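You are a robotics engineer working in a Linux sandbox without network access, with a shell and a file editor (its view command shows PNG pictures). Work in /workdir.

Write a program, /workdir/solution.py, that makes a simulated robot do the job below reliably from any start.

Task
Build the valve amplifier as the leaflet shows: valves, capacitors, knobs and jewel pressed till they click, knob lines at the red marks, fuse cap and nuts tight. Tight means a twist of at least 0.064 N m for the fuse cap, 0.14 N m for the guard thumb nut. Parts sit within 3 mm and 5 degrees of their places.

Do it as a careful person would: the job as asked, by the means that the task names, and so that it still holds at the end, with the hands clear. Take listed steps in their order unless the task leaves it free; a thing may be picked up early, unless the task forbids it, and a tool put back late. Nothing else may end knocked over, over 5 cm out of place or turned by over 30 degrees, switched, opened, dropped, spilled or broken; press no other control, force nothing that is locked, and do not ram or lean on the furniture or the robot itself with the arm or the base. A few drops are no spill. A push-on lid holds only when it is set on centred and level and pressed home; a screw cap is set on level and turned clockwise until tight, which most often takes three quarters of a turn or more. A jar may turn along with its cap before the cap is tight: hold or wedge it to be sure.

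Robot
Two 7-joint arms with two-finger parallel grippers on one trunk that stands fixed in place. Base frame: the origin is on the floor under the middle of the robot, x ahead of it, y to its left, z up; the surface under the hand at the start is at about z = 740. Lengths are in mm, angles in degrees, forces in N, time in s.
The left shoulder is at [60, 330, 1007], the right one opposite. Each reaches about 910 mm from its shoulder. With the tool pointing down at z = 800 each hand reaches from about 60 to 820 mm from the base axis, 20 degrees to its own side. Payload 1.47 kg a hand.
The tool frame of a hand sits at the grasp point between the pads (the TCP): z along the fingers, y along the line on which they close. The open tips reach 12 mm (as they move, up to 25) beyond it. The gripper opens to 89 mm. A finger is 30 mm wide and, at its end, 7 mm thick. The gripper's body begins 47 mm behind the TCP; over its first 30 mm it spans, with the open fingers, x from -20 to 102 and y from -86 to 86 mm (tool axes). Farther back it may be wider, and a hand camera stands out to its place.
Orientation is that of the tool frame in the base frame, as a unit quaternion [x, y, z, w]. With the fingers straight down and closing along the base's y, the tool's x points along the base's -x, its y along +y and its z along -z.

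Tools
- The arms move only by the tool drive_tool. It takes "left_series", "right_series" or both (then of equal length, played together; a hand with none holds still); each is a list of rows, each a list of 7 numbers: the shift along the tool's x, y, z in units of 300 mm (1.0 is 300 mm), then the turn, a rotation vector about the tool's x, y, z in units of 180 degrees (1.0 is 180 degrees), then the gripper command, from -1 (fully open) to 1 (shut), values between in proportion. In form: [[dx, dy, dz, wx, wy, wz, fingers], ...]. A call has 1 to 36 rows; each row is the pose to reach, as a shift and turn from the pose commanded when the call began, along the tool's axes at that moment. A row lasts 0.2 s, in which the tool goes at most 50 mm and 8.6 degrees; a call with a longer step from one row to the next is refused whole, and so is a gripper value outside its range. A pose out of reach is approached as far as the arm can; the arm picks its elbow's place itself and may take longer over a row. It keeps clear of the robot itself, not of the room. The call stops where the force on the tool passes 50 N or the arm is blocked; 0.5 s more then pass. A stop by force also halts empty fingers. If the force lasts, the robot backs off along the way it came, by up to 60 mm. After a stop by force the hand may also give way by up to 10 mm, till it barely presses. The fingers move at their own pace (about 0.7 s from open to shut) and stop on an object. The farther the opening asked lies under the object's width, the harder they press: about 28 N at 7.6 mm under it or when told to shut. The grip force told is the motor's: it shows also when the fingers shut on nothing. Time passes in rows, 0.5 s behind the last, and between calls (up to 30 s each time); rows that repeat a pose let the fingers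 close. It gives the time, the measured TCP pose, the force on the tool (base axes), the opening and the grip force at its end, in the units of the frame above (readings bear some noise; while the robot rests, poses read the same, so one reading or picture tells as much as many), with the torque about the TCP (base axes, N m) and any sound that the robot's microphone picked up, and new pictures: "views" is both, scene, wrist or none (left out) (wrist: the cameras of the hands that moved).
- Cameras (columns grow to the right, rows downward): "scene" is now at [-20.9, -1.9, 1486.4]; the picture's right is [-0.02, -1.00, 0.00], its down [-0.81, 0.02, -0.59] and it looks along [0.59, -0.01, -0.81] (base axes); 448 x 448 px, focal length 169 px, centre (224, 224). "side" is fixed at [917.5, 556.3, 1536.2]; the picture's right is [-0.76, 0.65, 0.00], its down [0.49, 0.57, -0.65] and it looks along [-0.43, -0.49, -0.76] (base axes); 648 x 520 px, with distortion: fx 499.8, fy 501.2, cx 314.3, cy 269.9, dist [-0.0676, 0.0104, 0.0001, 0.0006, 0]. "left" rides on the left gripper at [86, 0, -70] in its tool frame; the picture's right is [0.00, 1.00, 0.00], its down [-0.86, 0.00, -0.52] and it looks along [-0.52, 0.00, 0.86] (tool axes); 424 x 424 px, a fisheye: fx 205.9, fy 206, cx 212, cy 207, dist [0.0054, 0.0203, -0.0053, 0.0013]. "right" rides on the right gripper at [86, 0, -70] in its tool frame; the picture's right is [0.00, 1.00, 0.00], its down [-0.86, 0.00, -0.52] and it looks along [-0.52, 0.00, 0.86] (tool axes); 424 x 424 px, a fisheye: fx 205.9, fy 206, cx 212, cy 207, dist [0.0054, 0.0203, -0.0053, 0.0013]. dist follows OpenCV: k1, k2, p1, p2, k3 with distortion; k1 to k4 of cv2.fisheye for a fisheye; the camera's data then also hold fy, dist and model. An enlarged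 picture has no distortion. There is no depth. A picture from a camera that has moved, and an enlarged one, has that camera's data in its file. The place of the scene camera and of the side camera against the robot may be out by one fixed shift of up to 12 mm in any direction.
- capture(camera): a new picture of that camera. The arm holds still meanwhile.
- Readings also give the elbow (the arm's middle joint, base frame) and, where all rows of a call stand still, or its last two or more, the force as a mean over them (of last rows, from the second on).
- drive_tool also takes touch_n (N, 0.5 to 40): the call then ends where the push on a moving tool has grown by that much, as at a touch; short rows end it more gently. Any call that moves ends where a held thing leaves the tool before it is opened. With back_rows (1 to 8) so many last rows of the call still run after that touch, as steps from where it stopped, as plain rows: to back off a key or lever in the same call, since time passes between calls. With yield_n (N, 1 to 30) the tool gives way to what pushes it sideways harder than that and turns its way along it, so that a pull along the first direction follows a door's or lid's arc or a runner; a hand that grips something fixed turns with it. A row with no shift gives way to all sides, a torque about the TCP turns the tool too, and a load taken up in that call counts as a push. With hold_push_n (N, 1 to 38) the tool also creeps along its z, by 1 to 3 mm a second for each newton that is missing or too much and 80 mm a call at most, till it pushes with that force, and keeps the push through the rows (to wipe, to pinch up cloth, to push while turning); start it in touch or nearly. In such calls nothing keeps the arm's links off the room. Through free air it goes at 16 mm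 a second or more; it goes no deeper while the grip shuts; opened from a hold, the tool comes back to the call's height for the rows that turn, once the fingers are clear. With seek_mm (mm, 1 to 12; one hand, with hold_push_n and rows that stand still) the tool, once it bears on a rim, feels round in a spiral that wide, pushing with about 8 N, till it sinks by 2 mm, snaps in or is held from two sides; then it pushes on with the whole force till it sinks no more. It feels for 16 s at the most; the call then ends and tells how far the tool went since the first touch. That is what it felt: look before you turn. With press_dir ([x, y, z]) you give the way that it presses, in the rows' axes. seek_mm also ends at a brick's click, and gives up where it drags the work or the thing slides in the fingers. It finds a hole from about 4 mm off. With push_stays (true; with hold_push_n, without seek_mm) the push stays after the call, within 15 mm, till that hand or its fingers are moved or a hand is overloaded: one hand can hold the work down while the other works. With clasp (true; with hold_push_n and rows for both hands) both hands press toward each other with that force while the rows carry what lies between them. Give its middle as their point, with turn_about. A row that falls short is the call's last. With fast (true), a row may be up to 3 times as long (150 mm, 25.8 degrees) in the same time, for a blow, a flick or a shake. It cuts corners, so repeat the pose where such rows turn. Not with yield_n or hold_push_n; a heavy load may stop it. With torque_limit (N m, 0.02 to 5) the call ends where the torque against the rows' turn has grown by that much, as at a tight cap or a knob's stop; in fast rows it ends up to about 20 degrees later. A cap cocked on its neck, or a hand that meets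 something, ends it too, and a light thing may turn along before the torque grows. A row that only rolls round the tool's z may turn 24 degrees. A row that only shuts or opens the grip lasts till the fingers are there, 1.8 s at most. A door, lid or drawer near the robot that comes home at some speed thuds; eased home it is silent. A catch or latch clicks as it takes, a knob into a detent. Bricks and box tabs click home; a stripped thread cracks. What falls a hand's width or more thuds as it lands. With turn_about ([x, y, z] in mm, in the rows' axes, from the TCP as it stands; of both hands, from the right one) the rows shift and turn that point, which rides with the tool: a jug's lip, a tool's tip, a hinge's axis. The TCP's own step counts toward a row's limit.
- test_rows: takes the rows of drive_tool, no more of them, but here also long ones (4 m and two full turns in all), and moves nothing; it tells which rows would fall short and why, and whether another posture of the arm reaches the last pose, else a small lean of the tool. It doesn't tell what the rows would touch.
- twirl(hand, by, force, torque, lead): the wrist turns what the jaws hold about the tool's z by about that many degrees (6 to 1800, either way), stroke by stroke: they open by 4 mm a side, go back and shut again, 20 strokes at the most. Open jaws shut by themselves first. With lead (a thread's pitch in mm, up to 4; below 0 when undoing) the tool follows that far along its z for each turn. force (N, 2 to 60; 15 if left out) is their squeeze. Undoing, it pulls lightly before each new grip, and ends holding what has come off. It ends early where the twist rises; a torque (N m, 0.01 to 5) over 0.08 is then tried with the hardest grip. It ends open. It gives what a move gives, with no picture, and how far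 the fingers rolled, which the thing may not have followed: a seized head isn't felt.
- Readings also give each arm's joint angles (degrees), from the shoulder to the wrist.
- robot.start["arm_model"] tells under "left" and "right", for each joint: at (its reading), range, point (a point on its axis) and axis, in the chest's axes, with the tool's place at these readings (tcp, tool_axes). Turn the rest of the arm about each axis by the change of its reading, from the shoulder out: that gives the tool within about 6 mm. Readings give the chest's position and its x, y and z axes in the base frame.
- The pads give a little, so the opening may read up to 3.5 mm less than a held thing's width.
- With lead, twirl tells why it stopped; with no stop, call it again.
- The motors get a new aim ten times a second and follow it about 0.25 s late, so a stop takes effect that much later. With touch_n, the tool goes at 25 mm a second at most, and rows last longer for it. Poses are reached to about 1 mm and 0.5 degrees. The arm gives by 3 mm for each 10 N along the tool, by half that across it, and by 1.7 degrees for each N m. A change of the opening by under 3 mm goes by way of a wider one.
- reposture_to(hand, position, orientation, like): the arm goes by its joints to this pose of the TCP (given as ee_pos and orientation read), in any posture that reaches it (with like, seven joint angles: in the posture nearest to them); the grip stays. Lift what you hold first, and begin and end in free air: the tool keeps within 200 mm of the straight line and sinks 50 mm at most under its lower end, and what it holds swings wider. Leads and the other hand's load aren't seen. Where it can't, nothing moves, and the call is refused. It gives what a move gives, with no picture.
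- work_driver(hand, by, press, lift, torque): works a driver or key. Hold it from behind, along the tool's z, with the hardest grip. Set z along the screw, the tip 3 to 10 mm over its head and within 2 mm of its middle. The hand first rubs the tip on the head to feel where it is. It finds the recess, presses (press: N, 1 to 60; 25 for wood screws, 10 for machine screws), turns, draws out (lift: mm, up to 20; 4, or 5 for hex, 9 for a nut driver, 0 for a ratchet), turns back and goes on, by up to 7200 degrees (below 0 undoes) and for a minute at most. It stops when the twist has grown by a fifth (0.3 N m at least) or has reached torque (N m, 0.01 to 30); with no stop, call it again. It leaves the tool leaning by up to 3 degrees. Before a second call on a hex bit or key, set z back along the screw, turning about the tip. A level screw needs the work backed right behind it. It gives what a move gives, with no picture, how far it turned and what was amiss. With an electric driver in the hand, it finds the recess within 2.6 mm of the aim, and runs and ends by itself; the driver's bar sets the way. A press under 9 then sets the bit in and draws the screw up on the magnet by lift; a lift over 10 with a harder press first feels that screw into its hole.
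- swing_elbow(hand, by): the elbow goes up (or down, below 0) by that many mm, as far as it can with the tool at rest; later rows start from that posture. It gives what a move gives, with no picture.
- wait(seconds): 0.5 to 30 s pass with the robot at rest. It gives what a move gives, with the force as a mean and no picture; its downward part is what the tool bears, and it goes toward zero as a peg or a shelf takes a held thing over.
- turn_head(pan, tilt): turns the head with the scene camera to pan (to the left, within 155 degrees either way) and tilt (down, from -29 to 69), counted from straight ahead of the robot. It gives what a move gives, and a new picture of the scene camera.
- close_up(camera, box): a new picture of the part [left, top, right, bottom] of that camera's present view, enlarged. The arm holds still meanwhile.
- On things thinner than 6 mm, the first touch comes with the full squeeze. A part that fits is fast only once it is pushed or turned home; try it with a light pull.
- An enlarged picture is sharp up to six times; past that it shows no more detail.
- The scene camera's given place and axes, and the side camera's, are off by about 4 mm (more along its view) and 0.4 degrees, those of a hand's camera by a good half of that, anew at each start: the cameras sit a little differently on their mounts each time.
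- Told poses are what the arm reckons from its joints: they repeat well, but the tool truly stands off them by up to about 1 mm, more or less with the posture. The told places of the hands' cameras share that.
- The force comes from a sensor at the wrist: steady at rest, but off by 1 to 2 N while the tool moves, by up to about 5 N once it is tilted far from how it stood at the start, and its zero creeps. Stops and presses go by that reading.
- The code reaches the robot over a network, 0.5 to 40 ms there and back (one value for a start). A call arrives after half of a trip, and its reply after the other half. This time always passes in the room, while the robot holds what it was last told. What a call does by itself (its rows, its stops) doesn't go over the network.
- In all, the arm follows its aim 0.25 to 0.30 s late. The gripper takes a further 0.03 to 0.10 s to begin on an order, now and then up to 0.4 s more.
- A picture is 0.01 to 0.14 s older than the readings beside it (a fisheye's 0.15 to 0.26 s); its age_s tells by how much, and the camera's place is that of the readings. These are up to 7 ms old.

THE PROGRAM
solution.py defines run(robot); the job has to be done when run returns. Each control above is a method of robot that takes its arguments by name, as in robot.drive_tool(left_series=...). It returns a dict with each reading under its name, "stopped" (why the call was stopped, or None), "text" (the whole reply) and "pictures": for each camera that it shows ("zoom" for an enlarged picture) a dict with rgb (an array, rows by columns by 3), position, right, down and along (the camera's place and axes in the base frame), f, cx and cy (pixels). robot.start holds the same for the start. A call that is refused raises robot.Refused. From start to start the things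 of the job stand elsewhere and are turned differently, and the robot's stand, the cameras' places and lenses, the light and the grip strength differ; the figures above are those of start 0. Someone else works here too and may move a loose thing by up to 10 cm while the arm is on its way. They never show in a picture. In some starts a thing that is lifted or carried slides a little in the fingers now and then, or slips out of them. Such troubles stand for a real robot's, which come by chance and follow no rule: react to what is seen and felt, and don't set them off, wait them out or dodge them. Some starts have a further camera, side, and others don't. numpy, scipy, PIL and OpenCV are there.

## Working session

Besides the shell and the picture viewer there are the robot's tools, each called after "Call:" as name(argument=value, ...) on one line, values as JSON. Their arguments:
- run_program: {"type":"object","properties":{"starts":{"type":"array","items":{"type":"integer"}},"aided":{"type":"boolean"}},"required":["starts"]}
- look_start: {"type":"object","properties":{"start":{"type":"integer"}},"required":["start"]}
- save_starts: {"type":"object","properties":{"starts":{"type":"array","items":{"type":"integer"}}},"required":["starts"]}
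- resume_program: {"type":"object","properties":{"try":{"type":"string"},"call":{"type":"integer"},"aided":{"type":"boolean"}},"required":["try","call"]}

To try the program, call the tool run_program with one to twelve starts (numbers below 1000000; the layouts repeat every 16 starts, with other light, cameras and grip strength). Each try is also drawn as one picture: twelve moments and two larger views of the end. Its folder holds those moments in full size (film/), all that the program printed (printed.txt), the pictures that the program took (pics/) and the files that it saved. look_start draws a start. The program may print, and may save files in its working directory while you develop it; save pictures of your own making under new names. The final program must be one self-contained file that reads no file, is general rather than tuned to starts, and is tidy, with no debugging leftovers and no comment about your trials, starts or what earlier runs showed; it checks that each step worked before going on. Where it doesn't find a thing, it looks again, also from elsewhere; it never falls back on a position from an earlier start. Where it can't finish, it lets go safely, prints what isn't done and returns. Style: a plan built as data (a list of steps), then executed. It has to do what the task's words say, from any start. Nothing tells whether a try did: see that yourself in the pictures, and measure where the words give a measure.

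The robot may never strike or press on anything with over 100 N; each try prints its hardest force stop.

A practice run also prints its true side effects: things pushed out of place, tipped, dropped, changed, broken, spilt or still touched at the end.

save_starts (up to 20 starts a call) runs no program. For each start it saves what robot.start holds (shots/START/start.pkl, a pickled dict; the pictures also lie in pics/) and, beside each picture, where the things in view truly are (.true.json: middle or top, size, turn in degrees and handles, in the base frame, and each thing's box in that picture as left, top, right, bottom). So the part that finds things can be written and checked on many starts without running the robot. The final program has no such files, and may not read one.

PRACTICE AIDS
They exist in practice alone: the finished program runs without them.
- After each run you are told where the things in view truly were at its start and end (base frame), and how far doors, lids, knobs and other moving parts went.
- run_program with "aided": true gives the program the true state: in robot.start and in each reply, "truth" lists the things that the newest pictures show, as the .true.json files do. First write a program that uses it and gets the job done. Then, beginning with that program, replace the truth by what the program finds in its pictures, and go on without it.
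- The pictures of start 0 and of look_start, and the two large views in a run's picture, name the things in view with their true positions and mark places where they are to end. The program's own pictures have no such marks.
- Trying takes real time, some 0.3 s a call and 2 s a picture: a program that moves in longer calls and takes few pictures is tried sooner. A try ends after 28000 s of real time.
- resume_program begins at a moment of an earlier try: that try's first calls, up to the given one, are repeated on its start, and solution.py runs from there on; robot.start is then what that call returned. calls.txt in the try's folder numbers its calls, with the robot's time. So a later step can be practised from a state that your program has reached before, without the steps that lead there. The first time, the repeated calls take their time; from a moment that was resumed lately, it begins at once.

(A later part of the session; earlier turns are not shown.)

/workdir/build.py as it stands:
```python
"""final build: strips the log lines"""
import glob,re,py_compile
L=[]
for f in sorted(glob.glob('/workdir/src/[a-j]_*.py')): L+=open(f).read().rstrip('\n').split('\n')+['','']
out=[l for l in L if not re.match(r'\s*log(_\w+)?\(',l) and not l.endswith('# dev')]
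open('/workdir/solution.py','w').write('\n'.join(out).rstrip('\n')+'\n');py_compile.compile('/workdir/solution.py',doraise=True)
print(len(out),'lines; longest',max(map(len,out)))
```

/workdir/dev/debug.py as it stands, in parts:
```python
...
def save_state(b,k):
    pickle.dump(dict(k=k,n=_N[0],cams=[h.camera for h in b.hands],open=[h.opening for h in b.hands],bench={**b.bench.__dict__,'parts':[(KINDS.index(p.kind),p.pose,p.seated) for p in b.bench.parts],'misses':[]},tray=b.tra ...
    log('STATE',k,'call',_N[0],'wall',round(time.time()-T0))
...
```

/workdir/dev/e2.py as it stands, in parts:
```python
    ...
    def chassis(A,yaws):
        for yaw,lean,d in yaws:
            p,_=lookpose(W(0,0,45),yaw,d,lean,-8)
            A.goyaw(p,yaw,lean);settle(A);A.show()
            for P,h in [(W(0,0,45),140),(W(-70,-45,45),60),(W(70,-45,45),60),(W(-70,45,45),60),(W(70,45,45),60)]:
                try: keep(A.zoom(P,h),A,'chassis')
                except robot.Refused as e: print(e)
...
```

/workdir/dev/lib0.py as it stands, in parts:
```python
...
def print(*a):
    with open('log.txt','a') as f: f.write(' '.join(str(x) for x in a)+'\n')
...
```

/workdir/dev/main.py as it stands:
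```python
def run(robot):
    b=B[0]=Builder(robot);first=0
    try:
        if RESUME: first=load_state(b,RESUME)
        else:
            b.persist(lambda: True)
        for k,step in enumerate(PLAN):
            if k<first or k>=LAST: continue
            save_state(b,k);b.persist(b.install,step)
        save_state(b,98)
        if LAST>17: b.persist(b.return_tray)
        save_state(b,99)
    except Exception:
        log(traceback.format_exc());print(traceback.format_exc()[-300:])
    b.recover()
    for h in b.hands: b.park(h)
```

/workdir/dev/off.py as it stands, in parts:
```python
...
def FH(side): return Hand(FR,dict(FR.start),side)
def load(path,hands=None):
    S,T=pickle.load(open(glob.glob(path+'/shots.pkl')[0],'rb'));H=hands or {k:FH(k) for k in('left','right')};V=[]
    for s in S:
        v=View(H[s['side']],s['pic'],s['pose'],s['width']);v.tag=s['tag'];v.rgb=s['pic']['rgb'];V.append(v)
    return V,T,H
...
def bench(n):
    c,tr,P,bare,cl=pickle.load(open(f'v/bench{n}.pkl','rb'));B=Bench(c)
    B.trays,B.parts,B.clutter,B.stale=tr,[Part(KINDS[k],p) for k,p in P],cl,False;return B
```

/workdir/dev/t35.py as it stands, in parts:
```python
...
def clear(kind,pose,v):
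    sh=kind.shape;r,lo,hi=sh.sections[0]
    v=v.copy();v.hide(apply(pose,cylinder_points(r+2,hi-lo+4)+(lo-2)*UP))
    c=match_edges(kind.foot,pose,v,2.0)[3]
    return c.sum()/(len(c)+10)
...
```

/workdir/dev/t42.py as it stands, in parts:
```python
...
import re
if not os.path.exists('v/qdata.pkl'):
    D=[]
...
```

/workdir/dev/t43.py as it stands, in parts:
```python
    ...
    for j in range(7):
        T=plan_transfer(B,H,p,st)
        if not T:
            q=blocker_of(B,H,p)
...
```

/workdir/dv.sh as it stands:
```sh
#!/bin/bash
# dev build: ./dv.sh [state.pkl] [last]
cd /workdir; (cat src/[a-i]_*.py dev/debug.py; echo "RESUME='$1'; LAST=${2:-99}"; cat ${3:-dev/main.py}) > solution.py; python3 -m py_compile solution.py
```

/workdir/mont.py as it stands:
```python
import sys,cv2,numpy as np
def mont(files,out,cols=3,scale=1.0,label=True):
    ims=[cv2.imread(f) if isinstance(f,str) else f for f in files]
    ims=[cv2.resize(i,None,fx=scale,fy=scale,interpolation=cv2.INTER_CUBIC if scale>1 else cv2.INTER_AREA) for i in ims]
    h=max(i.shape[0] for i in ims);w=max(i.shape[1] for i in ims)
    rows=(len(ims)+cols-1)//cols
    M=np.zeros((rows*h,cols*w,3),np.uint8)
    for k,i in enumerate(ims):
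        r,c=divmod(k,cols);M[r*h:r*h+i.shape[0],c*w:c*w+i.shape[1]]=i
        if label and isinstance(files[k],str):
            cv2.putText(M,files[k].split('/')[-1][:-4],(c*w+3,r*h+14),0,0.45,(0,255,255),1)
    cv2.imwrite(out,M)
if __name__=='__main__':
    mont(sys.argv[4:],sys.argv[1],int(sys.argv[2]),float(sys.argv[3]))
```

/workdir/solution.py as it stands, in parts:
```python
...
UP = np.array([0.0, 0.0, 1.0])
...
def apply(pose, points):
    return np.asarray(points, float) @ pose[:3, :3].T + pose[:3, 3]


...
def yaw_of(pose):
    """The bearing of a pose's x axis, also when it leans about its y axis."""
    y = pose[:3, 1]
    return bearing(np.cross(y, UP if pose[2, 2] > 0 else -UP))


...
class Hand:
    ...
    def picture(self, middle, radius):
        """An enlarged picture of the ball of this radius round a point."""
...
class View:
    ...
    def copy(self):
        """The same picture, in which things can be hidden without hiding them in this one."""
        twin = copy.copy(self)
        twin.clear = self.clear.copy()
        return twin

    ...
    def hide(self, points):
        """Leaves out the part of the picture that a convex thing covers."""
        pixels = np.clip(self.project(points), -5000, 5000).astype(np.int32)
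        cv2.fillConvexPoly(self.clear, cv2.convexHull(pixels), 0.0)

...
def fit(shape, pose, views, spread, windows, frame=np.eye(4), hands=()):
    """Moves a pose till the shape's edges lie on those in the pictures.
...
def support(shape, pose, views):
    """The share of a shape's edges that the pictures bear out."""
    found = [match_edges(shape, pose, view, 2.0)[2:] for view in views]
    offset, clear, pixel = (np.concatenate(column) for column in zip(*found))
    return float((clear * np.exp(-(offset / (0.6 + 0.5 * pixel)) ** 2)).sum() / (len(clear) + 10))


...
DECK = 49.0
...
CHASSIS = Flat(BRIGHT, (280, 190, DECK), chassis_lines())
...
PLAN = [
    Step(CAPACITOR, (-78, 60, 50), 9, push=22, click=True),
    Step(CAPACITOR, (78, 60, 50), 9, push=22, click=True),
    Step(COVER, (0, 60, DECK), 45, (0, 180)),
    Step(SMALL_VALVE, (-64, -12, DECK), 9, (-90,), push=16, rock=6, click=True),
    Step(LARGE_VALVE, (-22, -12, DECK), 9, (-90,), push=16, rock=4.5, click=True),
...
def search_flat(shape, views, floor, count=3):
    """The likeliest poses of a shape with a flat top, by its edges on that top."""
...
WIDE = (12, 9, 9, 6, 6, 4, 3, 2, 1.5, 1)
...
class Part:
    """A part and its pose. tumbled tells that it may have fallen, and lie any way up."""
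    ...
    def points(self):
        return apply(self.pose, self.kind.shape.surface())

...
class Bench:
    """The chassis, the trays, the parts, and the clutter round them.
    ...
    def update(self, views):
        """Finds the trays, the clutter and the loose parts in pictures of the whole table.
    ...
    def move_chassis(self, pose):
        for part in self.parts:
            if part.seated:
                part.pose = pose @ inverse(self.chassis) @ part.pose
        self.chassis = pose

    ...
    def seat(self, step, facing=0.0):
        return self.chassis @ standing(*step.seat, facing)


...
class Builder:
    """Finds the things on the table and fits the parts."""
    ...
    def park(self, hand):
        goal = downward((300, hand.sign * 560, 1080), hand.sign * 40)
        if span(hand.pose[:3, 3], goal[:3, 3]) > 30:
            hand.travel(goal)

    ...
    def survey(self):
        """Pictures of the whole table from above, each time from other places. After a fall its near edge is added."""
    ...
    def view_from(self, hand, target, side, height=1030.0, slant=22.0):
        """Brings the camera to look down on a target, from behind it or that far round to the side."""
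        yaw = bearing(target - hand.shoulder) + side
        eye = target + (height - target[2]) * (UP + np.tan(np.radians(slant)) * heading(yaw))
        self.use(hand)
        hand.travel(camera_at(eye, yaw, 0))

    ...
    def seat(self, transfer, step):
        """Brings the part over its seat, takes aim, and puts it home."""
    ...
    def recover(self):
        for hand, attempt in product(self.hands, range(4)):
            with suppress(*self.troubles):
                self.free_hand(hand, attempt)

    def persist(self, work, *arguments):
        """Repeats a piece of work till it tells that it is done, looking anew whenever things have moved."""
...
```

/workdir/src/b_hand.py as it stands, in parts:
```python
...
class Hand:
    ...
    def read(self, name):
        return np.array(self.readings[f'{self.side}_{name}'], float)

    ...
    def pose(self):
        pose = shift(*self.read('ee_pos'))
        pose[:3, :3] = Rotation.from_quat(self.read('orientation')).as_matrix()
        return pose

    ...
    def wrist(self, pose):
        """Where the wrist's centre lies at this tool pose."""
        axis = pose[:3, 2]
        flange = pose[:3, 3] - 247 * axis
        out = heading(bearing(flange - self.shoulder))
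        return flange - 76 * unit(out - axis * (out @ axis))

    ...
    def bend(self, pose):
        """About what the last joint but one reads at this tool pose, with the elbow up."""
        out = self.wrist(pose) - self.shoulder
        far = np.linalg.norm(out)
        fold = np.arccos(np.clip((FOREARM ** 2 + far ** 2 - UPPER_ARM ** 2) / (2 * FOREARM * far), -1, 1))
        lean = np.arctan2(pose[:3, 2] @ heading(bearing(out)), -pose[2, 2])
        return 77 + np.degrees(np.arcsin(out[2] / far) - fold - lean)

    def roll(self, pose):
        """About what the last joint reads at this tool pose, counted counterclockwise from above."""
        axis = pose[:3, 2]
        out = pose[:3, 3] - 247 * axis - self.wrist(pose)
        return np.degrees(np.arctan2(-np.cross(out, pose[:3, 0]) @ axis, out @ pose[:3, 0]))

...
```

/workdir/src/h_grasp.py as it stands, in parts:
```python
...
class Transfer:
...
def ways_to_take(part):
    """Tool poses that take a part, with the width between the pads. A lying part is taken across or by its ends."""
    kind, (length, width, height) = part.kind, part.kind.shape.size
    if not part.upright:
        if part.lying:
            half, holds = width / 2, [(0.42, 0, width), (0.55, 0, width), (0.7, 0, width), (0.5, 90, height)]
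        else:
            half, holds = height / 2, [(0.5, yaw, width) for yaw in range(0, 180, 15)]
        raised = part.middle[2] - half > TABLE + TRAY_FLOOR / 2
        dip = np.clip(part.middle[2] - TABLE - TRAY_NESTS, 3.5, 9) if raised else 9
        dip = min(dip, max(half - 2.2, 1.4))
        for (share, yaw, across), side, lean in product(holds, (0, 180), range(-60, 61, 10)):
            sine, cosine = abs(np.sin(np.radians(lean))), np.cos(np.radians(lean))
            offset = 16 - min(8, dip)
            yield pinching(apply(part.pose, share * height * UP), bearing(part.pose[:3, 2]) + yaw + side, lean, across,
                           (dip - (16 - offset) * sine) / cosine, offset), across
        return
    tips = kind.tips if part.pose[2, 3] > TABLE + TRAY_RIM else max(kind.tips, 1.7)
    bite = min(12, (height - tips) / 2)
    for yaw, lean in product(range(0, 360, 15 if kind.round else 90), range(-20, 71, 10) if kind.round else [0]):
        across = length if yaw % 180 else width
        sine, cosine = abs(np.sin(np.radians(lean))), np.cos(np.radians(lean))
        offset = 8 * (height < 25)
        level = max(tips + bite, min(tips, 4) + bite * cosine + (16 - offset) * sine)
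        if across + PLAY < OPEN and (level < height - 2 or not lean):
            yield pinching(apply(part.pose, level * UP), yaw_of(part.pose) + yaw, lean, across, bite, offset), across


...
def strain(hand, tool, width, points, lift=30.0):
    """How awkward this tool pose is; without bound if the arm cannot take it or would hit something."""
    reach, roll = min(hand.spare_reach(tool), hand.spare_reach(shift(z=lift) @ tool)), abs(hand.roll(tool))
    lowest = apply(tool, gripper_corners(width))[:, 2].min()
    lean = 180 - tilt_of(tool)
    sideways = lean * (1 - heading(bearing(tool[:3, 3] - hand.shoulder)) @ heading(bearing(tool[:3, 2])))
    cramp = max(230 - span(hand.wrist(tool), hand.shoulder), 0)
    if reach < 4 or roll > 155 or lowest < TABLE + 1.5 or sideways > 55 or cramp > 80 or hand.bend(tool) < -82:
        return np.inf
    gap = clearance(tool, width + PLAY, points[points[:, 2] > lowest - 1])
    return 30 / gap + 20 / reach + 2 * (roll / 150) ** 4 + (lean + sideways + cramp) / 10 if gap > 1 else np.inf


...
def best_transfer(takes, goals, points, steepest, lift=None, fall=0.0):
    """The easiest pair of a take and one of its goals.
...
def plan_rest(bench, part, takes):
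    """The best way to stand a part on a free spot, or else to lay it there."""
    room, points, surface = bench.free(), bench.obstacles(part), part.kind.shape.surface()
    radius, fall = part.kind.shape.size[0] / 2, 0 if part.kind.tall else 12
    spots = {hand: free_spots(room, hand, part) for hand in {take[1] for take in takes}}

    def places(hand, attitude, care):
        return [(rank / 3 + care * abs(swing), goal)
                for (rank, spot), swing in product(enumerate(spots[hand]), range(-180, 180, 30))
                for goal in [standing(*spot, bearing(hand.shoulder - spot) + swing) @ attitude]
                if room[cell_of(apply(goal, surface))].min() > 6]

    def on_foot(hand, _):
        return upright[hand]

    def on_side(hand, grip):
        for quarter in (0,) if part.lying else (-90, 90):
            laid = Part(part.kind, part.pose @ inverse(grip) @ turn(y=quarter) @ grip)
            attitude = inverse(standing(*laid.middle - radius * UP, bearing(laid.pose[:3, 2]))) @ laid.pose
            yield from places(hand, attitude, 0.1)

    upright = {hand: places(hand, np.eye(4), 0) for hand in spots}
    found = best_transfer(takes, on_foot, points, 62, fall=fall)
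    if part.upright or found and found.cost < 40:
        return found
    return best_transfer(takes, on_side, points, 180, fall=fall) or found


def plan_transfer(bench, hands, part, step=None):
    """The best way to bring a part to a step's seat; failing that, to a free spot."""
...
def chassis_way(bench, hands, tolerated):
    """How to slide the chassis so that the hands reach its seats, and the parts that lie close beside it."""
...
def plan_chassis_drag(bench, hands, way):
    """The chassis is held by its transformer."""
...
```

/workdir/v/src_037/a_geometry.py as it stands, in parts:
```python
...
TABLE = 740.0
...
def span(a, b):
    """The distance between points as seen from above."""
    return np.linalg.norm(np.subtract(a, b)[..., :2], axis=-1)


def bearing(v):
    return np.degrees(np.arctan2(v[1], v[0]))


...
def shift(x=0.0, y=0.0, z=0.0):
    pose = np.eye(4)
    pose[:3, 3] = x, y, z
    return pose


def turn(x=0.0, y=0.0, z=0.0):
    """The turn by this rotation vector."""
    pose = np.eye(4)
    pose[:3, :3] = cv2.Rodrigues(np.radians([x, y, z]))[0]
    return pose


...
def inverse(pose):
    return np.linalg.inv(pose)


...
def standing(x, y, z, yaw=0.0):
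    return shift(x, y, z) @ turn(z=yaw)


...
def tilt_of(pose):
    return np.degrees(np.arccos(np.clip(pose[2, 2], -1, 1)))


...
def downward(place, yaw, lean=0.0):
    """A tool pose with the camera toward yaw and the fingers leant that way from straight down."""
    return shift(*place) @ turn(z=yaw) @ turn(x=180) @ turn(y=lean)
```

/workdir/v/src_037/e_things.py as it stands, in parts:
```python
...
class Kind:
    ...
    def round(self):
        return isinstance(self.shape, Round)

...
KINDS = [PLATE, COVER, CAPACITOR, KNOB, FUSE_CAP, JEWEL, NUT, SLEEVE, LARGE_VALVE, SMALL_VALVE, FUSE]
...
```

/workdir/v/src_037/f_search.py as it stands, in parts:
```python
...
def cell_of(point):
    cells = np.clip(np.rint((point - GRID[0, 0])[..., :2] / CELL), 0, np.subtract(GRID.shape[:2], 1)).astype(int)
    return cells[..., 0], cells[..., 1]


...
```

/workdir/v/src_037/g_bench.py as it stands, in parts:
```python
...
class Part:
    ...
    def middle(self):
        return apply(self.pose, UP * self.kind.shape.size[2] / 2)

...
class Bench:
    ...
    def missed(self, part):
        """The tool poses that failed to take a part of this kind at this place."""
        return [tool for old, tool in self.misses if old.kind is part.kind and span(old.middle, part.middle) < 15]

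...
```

```bash
cd /workdir && export OMP_NUM_THREADS=1; python3 dev/t42.py | tail -n 12 | cut -c1-3000; python3 - <<'E'
import pickle
s=pickle.load(open('/workdir/shots/0/start.pkl','rb'))
print(s['arm_model']['left']['range'],s['arm_model']['right']['range'])
E
```

```text
wrist 15 25 1380 roll [ 6.62 10.78 23.55] bend [1.16 3.15 5.2 ]
wrist 25 45 53 roll [ 40.35 116.61 137.97] bend [12.88 57.09 68.97]
wrist 45 80 33 roll [ 38.12 112.38 135.1 ] bend [ 13.22  83.12 159.34]
new 15 25 1380 roll [ 6.62 10.78 23.55] bend [1.16 3.15 5.2 ]
new 25 45 53 roll [ 40.35 116.61 137.97] bend [12.88 57.09 68.97]
new 45 80 33 roll [ 38.12 112.38 135.1 ] bend [ 13.22  83.12 159.34]
40 [(360, 143, -59), (400, 183, -52), (440, 223, -46), (480, 263, -41), (520, 303, -35), (560, 343, -30), (600, 383, -25), (640, 423, -20)]
50 [(360, 122, -82), (400, 162, -73), (440, 202, -66), (480, 242, -60), (520, 282, -54), (560, 322, -48), (600, 362, -42), (640, 402, -37)]
60 [(360, 108, -101), (400, 148, -92), (440, 188, -84), (480, 228, -77), (520, 268, -71), (560, 308, -64), (600, 348, -58), (640, 388, -53)]
70 [(360, 102, -116), (400, 142, -107), (440, 182, -99), (480, 222, -92), (520, 262, -85), (560, 302, -79), (600, 342, -72), (640, 382, -66)]
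[(50, 361, 897, 134, 14, -32), (50, 375, 811, 143, 29, -57), (50, 461, 811, 136, 27, -45), (50, 472, 808, 154, 23, -49), (50, 628, 793, -10, -35, -35), (50, 813, 821, -64, 2, -6), (50, 823, 821, 55, 3, -4), (60, 305, 783, -149, 55, -104), (60, 359, 784, 152, 52, -91), (60, 386, 802, -175, 46, -88), (60, 414, 779, -36, -89, -76), (60, 427, 782, 6, -37, -65), (60, 431, 831, -15, -26, -48), (60, 442, 778, -4, -82, -81), (60, 444, 779, 0, -81, -81), (60, 457, 792, 7, -77, -76), (60, 457, 808, 14, -76, -73), (60, 644, 780, 30, -41, -45), (60, 820, 787, 120, 9, -20)]
[[-175.0, 175.0], [-116.0, 118.0], [-175.0, 175.0], [-3.0, 181.0], [-175.0, 175.0], [-95.0, 178.0], [-175.0, 175.0]] [[-175.0, 175.0], [-116.0, 118.0], [-175.0, 175.0], [-3.0, 181.0], [-175.0, 175.0], [-95.0, 178.0], [-175.0, 175.0]]
```

```bash
cd /workdir && ls runs/037* -d; sed -n '1085,1135p' runs/037_start86/calls.txt | cut -c1-150; cat runs/037_start86/printed.txt | head -5
```

```text
runs/037_start84
runs/037_start85
runs/037_start86
runs/037_start87
runs/037_start88
runs/037_start89
runs/037_start92
runs/037_start93
1085 1643.8 s close_up
1086 1645.2 s reposture_to
1087 1646.1 s drive_tool
1088 1646.1 s close_up
1089 1646.2 s close_up
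1090 1648.3 s reposture_to
1091 1650.0 s drive_tool
1092 1650.0 s close_up
1093 1650.1 s close_up
1094 1651.4 s reposture_to
1095 1652.4 s drive_tool
1096 1652.4 s close_up
1097 1652.4 s close_up
1098 1653.6 s reposture_to
1099 1654.6 s drive_tool
1100 1654.6 s close_up
1101 1654.6 s close_up
1102 1655.9 s reposture_to
1103 1656.8 s drive_tool
1104 1656.8 s close_up
1105 1656.9 s close_up
1106 1678.4 s reposture_to
1107 1679.4 s drive_tool
1108 1682.4 s reposture_to
1109 1683.4 s drive_tool
1110 1685.3 s drive_tool
1111 1688.1 s drive_tool
1112 1689.5 s drive_tool
1113 1694.8 s drive_tool
1114 1696.8 s drive_tool
1115 1698.0 s drive_tool
1116 1699.5 s drive_tool
1117 1701.4 s reposture_to
1118 1702.4 s drive_tool
1119 1702.4 s close_up
1120 1705.7 s reposture_to
1121 1706.7 s drive_tool
1122 1706.7 s close_up
1123 1710.0 s reposture_to
1124 1711.5 s drive_tool
1125 1711.5 s close_up
1126 1715.4 s reposture_to
1127 1716.4 s drive_tool
1128 1716.4 s close_up
1129 1722.3 s reposture_to
1130 1723.3 s drive_tool
1131 1723.3 s close_up
1132 1732.5 s reposture_to
1133 1733.5 s drive_tool
1134 1737.2 s reposture_to
1135 1738.1 s drive_tool
starting over: the thumb nut slipped out of the fingers
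starting over: the thumb nut is not in the grip: the fingers shut to 0.0 mm instead of 19.8 mm
starting over: the thumb nut is not in the grip: the fingers shut to 0.0 mm instead of 19.8 mm
starting over: the thumb nut is not in the grip: the fingers shut to 0.0 mm instead of 19.8 mm
starting over: the thumb nut is not in the grip: the fingers shut to 0.0 mm instead of 19.8 mm
```

```bash
cd /workdir && tail -n 3 runs/037_start86/printed.txt; cat > dev/m_mid.py <<'E'
def run(robot):
    b=B[0]=Builder(robot);first=int(RESUME)
    try:
        views=b.survey();ch=search_flat(CHASSIS,views,0)[0]
        views2=list(views)
        for hand, side in product(b.hands[::-1], (-150, -75, 0, 75)):
            b.view_from(hand, apply(ch, DECK * UP), side * hand.sign,height=1100)
            views2 += [hand.picture(apply(ch, (x, -5, DECK)), 85) for x in (-60, 60)]
        b.bench=Bench(ch);b.bench.parts=[Part(s.kind,b.bench.seat(s,s.facings[0]),True) for s in PLAN[:first]]
        for v,p in product(views2:=[v.copy() for v in views2],b.bench.parts): v.hide(p.points())
        b.bench.move_chassis(fit(CHASSIS, ch, views2, (9, 9, 0, 0, 0, 3), WIDE, hands=b.hands))
        log('chassis',b.bench.chassis[:3,3],yaw_of(b.bench.chassis),support(CHASSIS,b.bench.chassis,views2))
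        b.bench.upset=True;b.bench.update(views)
        for k,step in enumerate(PLAN):
            if k<first or k>=LAST: continue
            save_state(b,k);b.persist(b.install,step)
        save_state(b,99)
    except Exception:
        log(traceback.format_exc());print(traceback.format_exc()[-300:])
    b.recover()
    for h in b.hands: b.park(h)
E
python3 build.py; cp solution.py v/final_038a.py; cp -r src v/src_038a
```

```text
starting over: the thumb nut is not in the grip: the fingers shut to 0.0 mm instead of 19.8 mm
starting over: the thumb nut is not in the grip: the fingers shut to 0.0 mm instead of 19.8 mm
Giving up: it did not work after many tries. Not done: fit a thumb nut
1800 lines; longest 120
```

```bash
cd /workdir && ./dv.sh 16 99 dev/m_mid.py
```

```text
(no output)
```

Call:
resume_program(try="037_start86", call=1116)

```text
start 86: the program ran to its end; ended at 2610 s after 580 calls; force stops 0; side effects: none; picture: runs/038_start86/film.png
truly, at the start (base frame, mm): amplifier chassis middle [557.0, -34.0, 815.0], turned -67.0 degrees; guard plate middle [700.0, 285.0, 757.0], turned -90.0 degrees; transformer cover middle [612.0, 360.0, 771.0], turned -90.0 degrees; fuse middle [542.0, 200.0, 762.0], turned -90.0 degrees; spacer sleeve middle [620.0, 260.0, 788.0], turned -90.0 degrees; spacer sleeve middle [620.0, 200.0, 788.0], turned -90.0 degrees; fuse cap middle [406.0, 341.0, 751.0], turned 54.0 degrees; guard thumb nut middle [659.0, 470.0, 747.0], turned -84.0 degrees; guard thumb nut middle [520.0, 355.0, 753.0], turned -72.0 degrees; large valve middle [737.0, -172.0, 776.0], turned 40.0 degrees; small valve middle [600.0, -244.0, 773.0], turned 112.0 degrees; capacitor middle [640.0, -395.0, 773.0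], turned -94.0 degrees; pointer knob middle [551.0, -233.0, 755.0], turned -169.0 degrees; large valve middle [783.0, -310.0, 755.0], turned -66.0 degrees; small valve middle [642.0, -346.0, 773.0], turned -91.0 degrees; capacitor middle [765.0, -404.0, 767.0], turned -164.0 degrees
truly, at the end (base frame, mm): amplifier chassis middle [407.0, -96.0, 815.0], turned -65.0 degrees; guard plate middle [397.0, -101.0, 876.0], turned -65.0 degrees; transformer cover middle [461.0, -70.0, 814.0], turned -65.0 degrees; fuse middle [387.0, -216.0, 805.0], turned -140.0 degrees; spacer sleeve middle [349.0, 1.0, 831.0], turned 137.0 degrees; spacer sleeve middle [444.0, -202.0, 831.0], turned -91.0 degrees; fuse cap middle [386.0, -216.0, 814.0], turned -47.0 degrees; guard thumb nut middle [444.0, -202.0, 885.0], turned -22.0 degrees; guard thumb nut middle [349.0, 1.0, 885.0], turned -42.0 degrees; large valve middle [385.0, -82.0, 825.0], turned -65.0 degrees; small valve middle [368.0, -43.0, 816.0], turned -66.0 degrees; capacitor middle [428.0, 1.0, 818.0], turned -69.0 degrees; pointer knob middle [359.0, -157.0, 800.0], turned -66.0 degrees; large valve middle [404.0, -121.0, 825.0], turned -64.0 degrees; small valve middle [422.0, -159.0, 816.0], turned -67.0 degrees; capacitor middle [495.0, -141.0, 819.0], turned -18.0 degrees
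starting over: the thumb nut is out of reach
starting over: the thumb nut is out of reach
```

```bash
cd /workdir && grep -v picture runs/038_start86/log.txt | grep -n -E "transfer|TROUBLE|found|STEP|REFUSED|confirm|attitudes|drag" | cut -c1-220; grep -v picture runs/038_start86/log.txt | grep -B12 TROUBLE | cut -c1-220
```

```text
59:found thumb nut 0.5 [461.16 110.15 747.93] lying 112
61:STEP ['thumb nut'] 1782.6
62:TROUBLE the thumb nut is out of reach
63:STEP ['thumb nut'] 1782.6
104:found thumb nut 0.47 [458.99 115.3  749.89] lying 90
113:attitudes 0.38+0.14@101 0.54+0.07@0 0.65+0.25@180 0.37+0.06@90 0.40+0.07@90 0.35+0.02@113 0.39+0.14@101 0.37+0.00@90 0.32+0.01@90
114:confirm thumb nut [-0.   -0.01  0.05] support 0.66 [459.1  111.29 754.11]
119:transfer thumb nut left False 33.3 lean 60 120 [549.03  60.56 749.9 ]
121:confirm last thumb nut [-0.18  0.05  0.04] -0.0 support 0.26
134:STEP ['thumb nut'] 1941.9
141:attitudes 0.65+0.27@90 0.34-0.02@0 0.28+0.07@180 0.32+0.04@90 0.65+0.28@90 0.64+0.26@90 0.28+0.11@90 0.27+0.17@90 0.33+0.12@90
142:confirm thumb nut [-0.01 -0.02  0.  ] support 0.75 [548.17  63.57 751.81]
145:transfer thumb nut left False 3.6 lean 0 90 [420.28 152.91 749.93]
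147:confirm last thumb nut [ 0.04  0.08 -0.01] -0.1 support 0.61
160:STEP ['thumb nut'] 1992.0
170:attitudes 0.62+0.18@90 0.31+0.10@0 0.28+0.09@180 0.58+0.19@90 0.29+0.03@90 0.25+0.06@90 0.31+0.10@90 0.41-0.09@105 0.62+0.16@90
171:confirm thumb nut [0.01 0.03 0.04] support 0.62 [423.84 159.02 750.01]
174:transfer thumb nut right False 28.1 lean 60 30 [318. 117. 740.]
176:TROUBLE the thumb nut is out of reach
178:STEP ['thumb nut'] 2019.8
219:found thumb nut 0.49 [417.77 161.9  749.97] lying 90
226:attitudes 0.58+0.26@87 0.42+0.05@0 0.23+0.06@180 0.58+0.25@87 0.31+0.09@90 0.26+0.03@90 0.31+0.10@90 0.35+0.03@90 0.58+0.26@87
227:confirm thumb nut [-0.09  0.    0.  ] support 0.68 [423.87 158.96 751.28]
232:transfer thumb nut right False 3.5 lean 0 87 [321.49 123.06 749.58]
234:confirm last thumb nut [ 0.19  0.05 -0.04] -0.1 support 0.46
247:STEP ['thumb nut'] 2156.6
254:attitudes 0.65+0.26@87 0.41+0.02@0 0.30+0.04@180 0.31+0.14@90 0.36-0.01@90 0.65+0.26@90 0.36-0.02@90 0.33+0.09@90 0.23+0.06@90
255:confirm thumb nut [ 0.01 -0.    0.01] support 0.65 [319.88 124.12 749.6 ]
260:transfer thumb nut left False 3.6 lean 0 87 [420.28 152.92 749.56]
262:confirm last thumb nut [-0.11 -0.05  0.05] -0.0 support 0.37
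275:STEP ['thumb nut'] 2210.9
285:attitudes 0.65+0.32@87 0.36+0.13@0 0.32+0.06@180 0.64+0.35@90 0.33+0.13@90 0.31+0.07@90 0.30+0.16@90 0.37+0.09@90 0.67+0.29@90
286:confirm thumb nut [-0.02  0.   -0.07] support 0.68 [420.13 152.52 749.76]
291:transfer thumb nut left False 3.5 lean 0 90 [549.09  53.56 749.9 ]
293:confirm last thumb nut [-0.12  0.08 -0.01] -0.2 support 0.41
306:STEP ['thumb nut'] 2266.2
314:attitudes 0.57+0.14@87 0.39+0.06@0 0.30-0.01@180 0.49-0.12@104 0.30+0.13@90 0.32+0.11@90 0.31+0.11@90 0.47-0.08@104 0.58+0.14@87
315:confirm thumb nut [-0.03  0.02 -0.  ] support 0.67 [548.79  53.29 750.99]
320:transfer thumb nut right False 29.2 lean 40 47 [ 495. -534.  740.]
322:confirm last thumb nut [-0.05  0.01 -0.15] -0.0 support 0.29
335:STEP ['thumb nut'] 2321.4
343:attitudes 0.77+0.02@0 0.77+0.02@0 0.30-0.20@180 0.42-0.02@119 0.24+0.14@90 0.33+0.05@119 0.28-0.06@90 0.32-0.12@90 0.27+0.04@90
344:confirm thumb nut [0. 0. 0.] support 0.77 [ 496.54 -535.16  740.  ]
347:transfer thumb nut right True 4.6 lean 0 0 [ 444.47 -202.36  878.  ]
349:confirm last thumb nut [-0.2   0.24 -0.  ] -0.0 support 0.4
   #94 1773.2 r drive 2  p[ 368.6  -98.7 1030. ] F[-0.7  0.6  0.3] M[-0.1  -0.1   0.01] w0.0 q=[ -16   -5   73 -142] 
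   #97 1775.4 r repos   p[ 395.1  -58.6 1030.1] F[-0.3  0.9  0.6] M[-0.15 -0.04  0.  ] w0.0 q=[ -1   0  72 -70] 
   #98 1776.3 r drive 2  p[ 395.3  -58.2 1029.8] F[-0.4  1.   0.2] M[-0.18 -0.06 -0.01] w0.0 q=[ -1   0  73 -70] 
   #101 1778.5 r repos   p[ 441.2  -73.6 1029.7] F[-0.3  0.9 -0.1] M[-0.16 -0.05  0.  ] w0.0 q=[ 0  0 73  0] 
   #102 1779.5 r drive 2  p[ 441.2  -73.6 1029.6] F[-0.6  0.9  0. ] M[-0.16 -0.09 -0.01] w0.0 q=[ 0  0 73  0] 
   #105 1781.6 r repos   p[ 438.1 -122.4 1029.7] F[-0.5  0.7 -0.1] M[-0.12 -0.06  0.  ] w0.0 q=[ 2  0 72 70] 
   #106 1782.6 r drive 2  p[ 438.1 -122.1 1029.7] F[-0.9  0.6  0.3] M[-0.13 -0.13  0.01] w0.0 q=[ 2  0 73 70] 
chassis [407.92 -95.84 740.  ] -64.81628629704666 0.8010085091290651
cands thumb nut 0.36 0.50[461 110 748]112 0.49[459 111 747]0 0.46[460 114 749]108 0.46[461 113 750]90
found thumb nut 0.5 [461.16 110.15 747.93] lying 112
STATE 16 call 108 wall 1544
STEP ['thumb nut'] 1782.6
TROUBLE the thumb nut is out of reach
--
   #252 2003.0 r repos   p[399.6 163.8 966.2] F[-0.9  1.3  0.7] M[-0.13  0.   -0.09] w30.1 q=[-49 -32  69 108] 
   #253 2004.0 r drive 2  p[399.6 163.8 966.1] F[-0.8  1.5  0.4] M[-0.16 -0.03 -0.12] w30.1 q=[-49 -32  69 109] 
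   #255 2008.2 r repos   p[399.6 179.  964.9] F[-0.9  1.   0.3] M[-0.18 -0.12  0.01] w30.1 q=[  0   0  73 -68] 
   #256 2009.1 r drive 2  p[399.6 179.1 965.3] F[-0.7  0.8  0.5] M[-0.15 -0.09  0.  ] w30.1 q=[  0   0  73 -68] 
   #258 2011.2 r repos   p[430.8 178.7 964.6] F[-0.4  1.3  0.4] M[-0.23 -0.06  0.02] w30.1 q=[-2  1 75 -1] 
   #259 2012.2 r drive 2  p[429.8 178.5 965.6] F[-0.7  0.9  0.3] M[-0.18 -0.09  0.02] w30.1 q=[-2  1 75  0] 
attitudes 0.62+0.18@90 0.31+0.10@0 0.28+0.09@180 0.58+0.19@90 0.29+0.03@90 0.25+0.06@90 0.31+0.10@90 0.41-0.09@105 0.62+0.16@90
confirm thumb nut [0.01 0.03 0.04] support 0.62 [423.84 159.02 750.01]
   #261 2017.2 r repos   p[402.9 169.3 966.6] F[-0.7  0.8  0.5] M[-0.11 -0.02 -0.03] w30.1 q=[-19 -50  78 117] 
   #262 2018.1 r drive 2  p[402.6 169.2 966.2] F[-0.4  1.2  0.5] M[-0.13  0.01 -0.08] w30.1 q=[-19 -50  78 117] 
transfer thumb nut right False 28.1 lean 60 30 [318. 117. 740.]
   #263 2018.9 r drive 7  p[399.2 171.2 932.1] F[-1.1  1.3  0.5] M[-0.15 -0.05 -0.07] w30.1 q=[-18 -50  76 120] 
TROUBLE the thumb nut is out of reach
```

```bash
cd /workdir && cat > dev/t44.py <<'E'
exec(open('/workdir/dev/off.py').read())
s=pickle.load(open('runs/038_start86/shots/0260.pkl','rb'));k,pose,_=[p for p in s['parts'] if not p[2]][0];print(pose)
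h=FH('right');p=Part(KINDS[k],pose)
for tool,w in ways_to_take(p):
    if round(180-tilt_of(tool))==60 and 180-tilt_of(inverse(tool)@pose)<35: print(tool[:3,3],tool[:3,2],h.wrist(tool),h.roll(tool),h.bend(tool))
E
python3 dev/t44.py; grep -n "^26[0-4] \|^13[0-9][0-9] " runs/038_start86/calls.txt | sed -n '74,84p'; ls runs/038_start86 | head; ls runs/038_start86/pics | tail -3
```

```text
[[  0.     0.44  -0.9  420.77]
 [ -0.     0.9    0.44 153.48]
 [  1.    -0.     0.   749.93]
 [  0.     0.     0.     1.  ]]
[401.31 163.01 768.64] [ 0.78 -0.38 -0.5 ] [179.5  187.39 898.99] 84.02300052313034 56.587859418340486
[401.31 163.01 768.64] [ 0.78 -0.38 -0.5 ] [179.5  187.39 898.99] -95.97699947686965 56.5878594183405
[399.67 163.81 768.64] [ 0.78 -0.38 -0.5 ] [177.92 188.17 899.09] 83.93602743202999 56.93167358673429
[399.67 163.81 768.64] [ 0.78 -0.38 -0.5 ] [177.92 188.17 899.09] -96.06397256797 56.931673586734306
[397.79 164.73 768.64] [ 0.78 -0.38 -0.5 ] [176.1  189.08 899.21] 83.83570873416915 57.327594901089796
[397.79 164.73 768.64] [ 0.78 -0.38 -0.5 ] [176.1  189.08 899.21] -96.16429126583085 57.32759490108981
1368:1368 2003.0 s reposture_to
1369:1369 2004.0 s drive_tool
1370:1370 2004.0 s close_up
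1371:1371 2008.2 s reposture_to
1372:1372 2009.1 s drive_tool
1373:1373 2009.1 s close_up
1374:1374 2011.2 s reposture_to
1375:1375 2012.2 s drive_tool
1376:1376 2012.2 s close_up
1377:1377 2017.2 s reposture_to
1378:1378 2018.1 s drive_tool
calls.txt
film
film.png
log.txt
pics
printed.txt
shots
solution.py
state16.pkl
state99.pkl
1672_zoom.png
1764_zoom.json
1764_zoom.png
```

```bash
cd /workdir && cat > dev/t45.py <<'E'
exec(open('/workdir/dev/off.py').read())
D=pickle.load(open('v/qdata.pkl','rb'));H={k:FH(k) for k in('left','right')};R=[]
for s,p,q in D:
    h=H[s];w=h.wrist(p);t=np.linspace(0,1,21)[:,None];line=h.shoulder+(w-h.shoulder)*t
    R.append((round(float(span(line,(0,0,0)).min())),round(w[0]),round(w[1]*h.sign),round(w[2]),round(180-tilt_of(p))))
for r in sorted(R)[:25]: print(r)
E
python3 dev/t45.py
```

```text
(222, 266, -13, 858, 60)
(235, 265, 26, 949, 40)
(238, 279, 15, 948, 40)
(239, 172, 166, 880, 60)
(239, 400, -152, 1028, 60)
(240, 285, 13, 1116, 40)
(241, 296, 0, 1116, 40)
(242, 395, -132, 851, 60)
(249, 187, 164, 938, 40)
(249, 190, 161, 1063, 60)
(249, 201, 147, 1110, 40)
(273, 315, 67, 1082, 20)
(278, 334, 62, 1062, 20)
(278, 336, 60, 1192, 20)
(282, 207, 193, 970, 40)
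(284, 398, 19, 1192, 20)
(284, 398, 20, 1061, 20)
(284, 398, 22, 1191, 21)
(284, 399, 20, 1062, 20)
(285, 382, 37, 1093, 20)
(287, 387, 39, 1094, 20)
(288, 239, 173, 1072, 60)
(295, 232, 192, 1132, 40)
(299, 423, 53, 1076, 20)
(300, 442, 44, 1058, 20)
```

```bash
cd /workdir && python3 - <<'E'
def sub(f,a,b):
    s=open(f).read();assert s.count(a)==1,(f,a);open(f,'w').write(s.replace(a,b))
sub('src/h_grasp.py',"""    cramp = max(230 - span(hand.wrist(tool), hand.shoulder), 0)
    if reach < 4 or roll > 155 or lowest < TABLE + 1.5 or sideways > 55 or cramp > 80 or hand.bend(tool) < -82:
        return np.inf
""","""    wrist = hand.wrist(tool)
    cramp, across_trunk = max(230 - span(wrist, hand.shoulder), 0), wrist[0] < 250 and hand.sign * wrist[1] < 0
    if reach < 4 or roll > 155 or sideways > 55 or cramp > 80 or hand.bend(tool) < -82 or across_trunk:
        return np.inf
    if lowest < TABLE + 1.5:
        return np.inf
""")
sub('src/h_grasp.py',"""    def places(hand, attitude, care):
        return [(rank / 3 + care * abs(swing), goal)
                for (rank, spot), swing in product(enumerate(spots[hand]), range(-180, 180, 30))
                for goal in [standing(*spot, bearing(hand.shoulder - spot) + swing) @ attitude]
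                if room[cell_of(apply(goal, surface))].min() > 6]

    def on_foot(hand, _):
        return upright[hand]

    def on_side(hand, grip):
        for quarter in (0,) if part.lying else (-90, 90):
            laid = Part(part.kind, part.pose @ inverse(grip) @ turn(y=quarter) @ grip)
            attitude = inverse(standing(*laid.middle - radius * UP, bearing(laid.pose[:3, 2]))) @ laid.pose
            yield from places(hand, attitude, 0.1)

    upright = {hand: places(hand, np.eye(4), 0) for hand in spots}
    found = best_transfer(takes, on_foot, points, 62, fall=fall)
    if part.upright or found and found.cost < 40:
        return found
    return best_transfer(takes, on_side, points, 180, fall=fall) or found
""","""    def clear(goals):
        return [(extra, goal) for extra, goal in goals if room[cell_of(apply(goal, surface))].min() > 6]

    def on_foot(hand, _):
        return upright[hand]

    def standing_up(hand, place):
        \"\"\"How awkward it will be to take the part by a grip that stands it up, once it is laid at this place.\"\"\"
        tool = downward(place[:3, 3] + 30 * UP, yaw_of(place) + 180, 60)
        return min(strain(hand, tool, 2 * radius, points[span(points, place[:3, 3]) < 280]), 40)

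    def on_side(hand, grip):
        for quarter in (0,) if part.lying else (-90, 90):
            laid = Part(part.kind, part.pose @ inverse(grip) @ turn(y=quarter) @ grip)
            attitude = inverse(standing(*laid.middle - radius * UP, bearing(laid.pose[:3, 2]))) @ laid.pose
            yield from clear((extra, place @ attitude) for extra, place in beds[hand])

    upright = {hand: clear(places[hand]) for hand in places}
    found = best_transfer(takes, on_foot, points, 62, fall=fall)
    if part.upright or found and found.cost < 40:
        return found
    beds = {hand: [(extra + standing_up(hand, place), place) for extra, place in places[hand]] for hand in places}
    return best_transfer(takes, on_side, points, 180, fall=fall) or found
""")
sub('src/h_grasp.py',"""    spots = {hand: free_spots(room, hand, part) for hand in {take[1] for take in takes}}
""","""    places = {hand: [(rank / 3, standing(*spot, bearing(hand.shoulder - spot) + swing))
                     for rank, spot in enumerate(free_spots(room, hand, part)) for swing in range(-180, 180, 30)]
              for hand in {take[1] for take in takes}}
""")
E
export OMP_NUM_THREADS=1; (timeout 400 python3 dev/t43.py 2 70 > v/t43b.txt 2>&1 &) ; timeout 400 python3 dev/t43.py 1 60 > v/t43a.txt; sleep 20; cat v/t43a.txt v/t43b.txt | awk '{n=gsub(/@/,"@"); k=($0~/ inv /)?"inv":"lie"; print k,n,$(NF-1)}' | sort | uniq -c; grep -h -E "FAIL|LOOP" v/t43[ab].txt; cat v/t43a.txt v/t43b.txt | awk '{n=gsub(/@/,"@"); if(n>3)print}'
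```

```text
     35 inv 3 OK
      3 inv 4 OK
      4 lie 0 FAIL
     44 lie 2 OK
     38 lie 3 OK
      1 lie 4 OK
21 jewel lie [647.  26.]: FAIL 0s
23 knob lie [ 414. -132.]: FAIL 1s
23 thumb nut lie [683. -56.]: FAIL 0s
23 knob lie [629.  94.]: FAIL 1s
21 knob inv [676. 395.]: lL40b52/L50b-44 c71 t90@[495. 149.] rL0b53/L0b31 c12 t90@[ 520. -225.] rL50b-43/L40b-30 c24 t0@[ 507. -333.] rL0b30/L0b40 c5 t0@[ 483. -119.] OK 9s
22 knob lie [393. -98.]: rL60b-20/L60b-59 c70 t90@[ 486. -535.] rL0b33/L0b41 c14 t90@[359. 160.] rL60b-49/L30b-12 c23 t0@[ 495. -534.] rL0b33/L0b40 c6 t0@[419. -29.] OK 6s
31 knob inv [475. 131.]: lL50b14/L40b7 c76 t90@[411. 504.] lL0b26/L0b23 c16 t90@[366. 162.] lL60b19/L30b9 c23 t0@[411. 513.] lL0b27/L0b40 c5 t0@[456.  75.] OK 8s
25 fuse cap inv [600.  40.]: lL50b44/L40b6 c72 t90@[367. 517.] lL0b24/L0b23 c15 t90@[360. 154.] lL60b19/L30b23 c20 t0@[366. 528.] lL0b25/L0b41 c5 t0@[304. -56.] OK 10s
```

```bash
cd /workdir && python3 - <<'E'
def sub(f,a,b):
    s=open(f).read();assert s.count(a)==1,(f,a);open(f,'w').write(s.replace(a,b))
sub('src/h_grasp.py',"    if part.upright or found and found.cost < 40:\n","    if part.upright or found and (found.cost < 40 or not bench.missed(part)):\n")
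sub('dev/t43.py',"""        T=plan_transfer(B,H,p,st)
""","""        if (way:=chassis_way(B,H,25)).any(): plan_chassis_drag(B,H,way);B.move_chassis(shift(*way)@B.chassis);o+=f' drag{way[:2]}'
        T=plan_transfer(B,H,p,st)
""")
E
export OMP_NUM_THREADS=1; (timeout 500 python3 dev/t43.py 2 70 > v/t43b.txt 2>&1 &) ; timeout 500 python3 dev/t43.py 1 60 > v/t43a.txt 2>&1; sleep 25; cat v/t43a.txt v/t43b.txt | awk '{n=gsub(/@/,"@"); k=($0~/ inv /)?"inv":"lie"; print k,n,$(NF-1)}' | sort | uniq -c; grep -h -E "FAIL|LOOP|drag|Error" v/t43[ab].txt; sed -n '/^def plan_rest/,/^def plan_transfer/p' src/h_grasp.py
```

```text
     35 inv 3 OK
      3 inv 4 OK
     45 lie 2 OK
     41 lie 3 OK
21 jewel lie [647.  26.]: drag[-20 -30] lL0b55/L0b32 c15 t90@[508. 145.] lL60b-59/L30b-16 c24 t0@[417. 102.] rL0b41/L0b35 c5 t0@[ 398. -159.] OK 5s
23 knob lie [ 414. -132.]: drag[ 0 50] lL40b-18/L50b-44 c34 t0@[510. 495.] lL0b33/L0b46 c6 t0@[554.  98.] OK 4s
23 thumb nut lie [683. -56.]: drag[-40  10] rL0b59/L0b32 c14 t90@[ 507. -522.] rL60b-79/L30b-14 c25 t0@[ 486. -195.] rL0b30/L0b66 c5 t0@[590.  -1.] OK 5s
22 knob lie [366. -27.]: drag[ 0 60] rL50b-67/L40b-27 c29 t0@[ 495. -534.] rL0b33/L0b43 c6 t0@[419.  31.] OK 2s
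22 knob lie [393. -98.]: drag[ 0 50] rL0b27/L0b33 c14 t90@[ 503. -538.] rL50b-59/L40b7 c24 t0@[ 366. -150.] lL0b42/L0b40 c5 t0@[419.  21.] OK 7s
31 knob inv [475. 131.]: drag[  0 -30] lL50b14/L40b8 c74 t90@[366. 153.] rL0b41/L0b32 c11 t90@[ 509. -523.] rL50b-59/L40b-18 c24 t0@[ 600. -528.] rL0b42/L0b46 c4 t0@[456.  45.] OK 13s
23 knob lie [629.  94.]: drag[-20 -40] lL0b47/L0b32 c12 t90@[488. 116.] lL60b-60/L30b-15 c23 t0@[480. 225.] rL0b62/L0b50 c5 t0@[534.   8.] OK 10s
def plan_rest(bench, part, takes):
    """The best way to stand a part on a free spot, or else to lay it there."""
    room, points, surface = bench.free(), bench.obstacles(part), part.kind.shape.surface()
    radius, fall = part.kind.shape.size[0] / 2, 0 if part.kind.tall else 12
    places = {hand: [(rank / 3, standing(*spot, bearing(hand.shoulder - spot) + swing))
                     for rank, spot in enumerate(free_spots(room, hand, part)) for swing in range(-180, 180, 30)]
              for hand in {take[1] for take in takes}}

    def clear(goals):
        return [(extra, goal) for extra, goal in goals if room[cell_of(apply(goal, surface))].min() > 6]

    def on_foot(hand, _):
        return upright[hand]

    def standing_up(hand, place):
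        """How awkward it will be to take the part by a grip that stands it up, once it is laid at this place."""
        tool = downward(place[:3, 3] + 30 * UP, yaw_of(place) + 180, 60)
        return min(strain(hand, tool, 2 * radius, points[span(points, place[:3, 3]) < 280]), 40)

    def on_side(hand, grip):
        for quarter in (0,) if part.lying else (-90, 90):
            laid = Part(part.kind, part.pose @ inverse(grip) @ turn(y=quarter) @ grip)
            attitude = inverse(standing(*laid.middle - radius * UP, bearing(laid.pose[:3, 2]))) @ laid.pose
            yield from clear((extra, place @ attitude) for extra, place in beds[hand])

    upright = {hand: clear(places[hand]) for hand in places}
    found = best_transfer(takes, on_foot, points, 62, fall=fall)
    if part.upright or found and (found.cost < 40 or not bench.missed(part)):
        return found
    beds = {hand: [(extra + standing_up(hand, place), place) for extra, place in places[hand]] for hand in places}
    return best_transfer(takes, on_side, points, 180, fall=fall) or found


def plan_transfer(bench, hands, part, step=None):
```

```bash
cd /workdir && python3 - <<'E'
def sub(f,a,b):
    s=open(f).read();assert s.count(a)==1,(f,a);open(f,'w').write(s.replace(a,b))
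sub('src/h_grasp.py',"        dip = min(dip, max(half - 2.2, 1.4))\n","        dip = min(dip, max(half - 2.2, 1.4), part.middle[2] - TABLE - 1.6)\n")
E
./dv.sh 16 99 dev/m_mid.py
```

```text
(no output)
```

Call:
resume_program(try="037_start86", call=1116)

```text
start 86: the program ran to its end; ended at 2208 s after 283 calls; force stops 0; side effects: none; picture: runs/039_start86/film.png
truly, at the start (base frame, mm): amplifier chassis middle [557.0, -34.0, 815.0], turned -67.0 degrees; guard plate middle [700.0, 285.0, 757.0], turned -90.0 degrees; transformer cover middle [612.0, 360.0, 771.0], turned -90.0 degrees; fuse middle [542.0, 200.0, 762.0], turned -90.0 degrees; spacer sleeve middle [620.0, 260.0, 788.0], turned -90.0 degrees; spacer sleeve middle [620.0, 200.0, 788.0], turned -90.0 degrees; fuse cap middle [406.0, 341.0, 751.0], turned 54.0 degrees; guard thumb nut middle [659.0, 470.0, 747.0], turned -84.0 degrees; guard thumb nut middle [520.0, 355.0, 753.0], turned -72.0 degrees; large valve middle [737.0, -172.0, 776.0], turned 40.0 degrees; small valve middle [600.0, -244.0, 773.0], turned 112.0 degrees; capacitor middle [640.0, -395.0, 773.0], turned -94.0 degrees; pointer knob middle [551.0, -233.0, 755.0], turned -169.0 degrees; large valve middle [783.0, -310.0, 755.0], turned -66.0 degrees; small valve middle [642.0, -346.0, 773.0], turned -91.0 degrees; capacitor middle [765.0, -404.0, 767.0], turned -164.0 degrees
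truly, at the end (base frame, mm): amplifier chassis middle [407.0, -96.0, 815.0], turned -65.0 degrees; guard plate middle [397.0, -101.0, 876.0], turned -65.0 degrees; transformer cover middle [461.0, -70.0, 814.0], turned -65.0 degrees; spacer sleeve middle [349.0, 1.0, 831.0], turned 137.0 degrees; spacer sleeve middle [444.0, -202.0, 831.0], turned -91.0 degrees; fuse cap middle [386.0, -216.0, 814.0], turned -47.0 degrees; guard thumb nut middle [444.0, -202.0, 885.0], turned -108.0 degrees; guard thumb nut middle [349.0, 1.0, 885.0], turned -42.0 degrees; large valve middle [385.0, -82.0, 825.0], turned -65.0 degrees; small valve middle [368.0, -43.0, 816.0], turned -66.0 degrees; capacitor middle [428.0, 0.0, 818.0], turned -69.0 degrees; pointer knob middle [359.0, -157.0, 800.0], turned -66.0 degrees; large valve middle [404.0, -121.0, 825.0], turned -64.0 degrees; small valve middle [422.0, -159.0, 816.0], turned -67.0 degrees; capacitor middle [495.0, -141.0, 819.0], turned -19.0 degrees; pointer knob middle [329.0, -94.0, 800.0], turned -66.0 degrees
```

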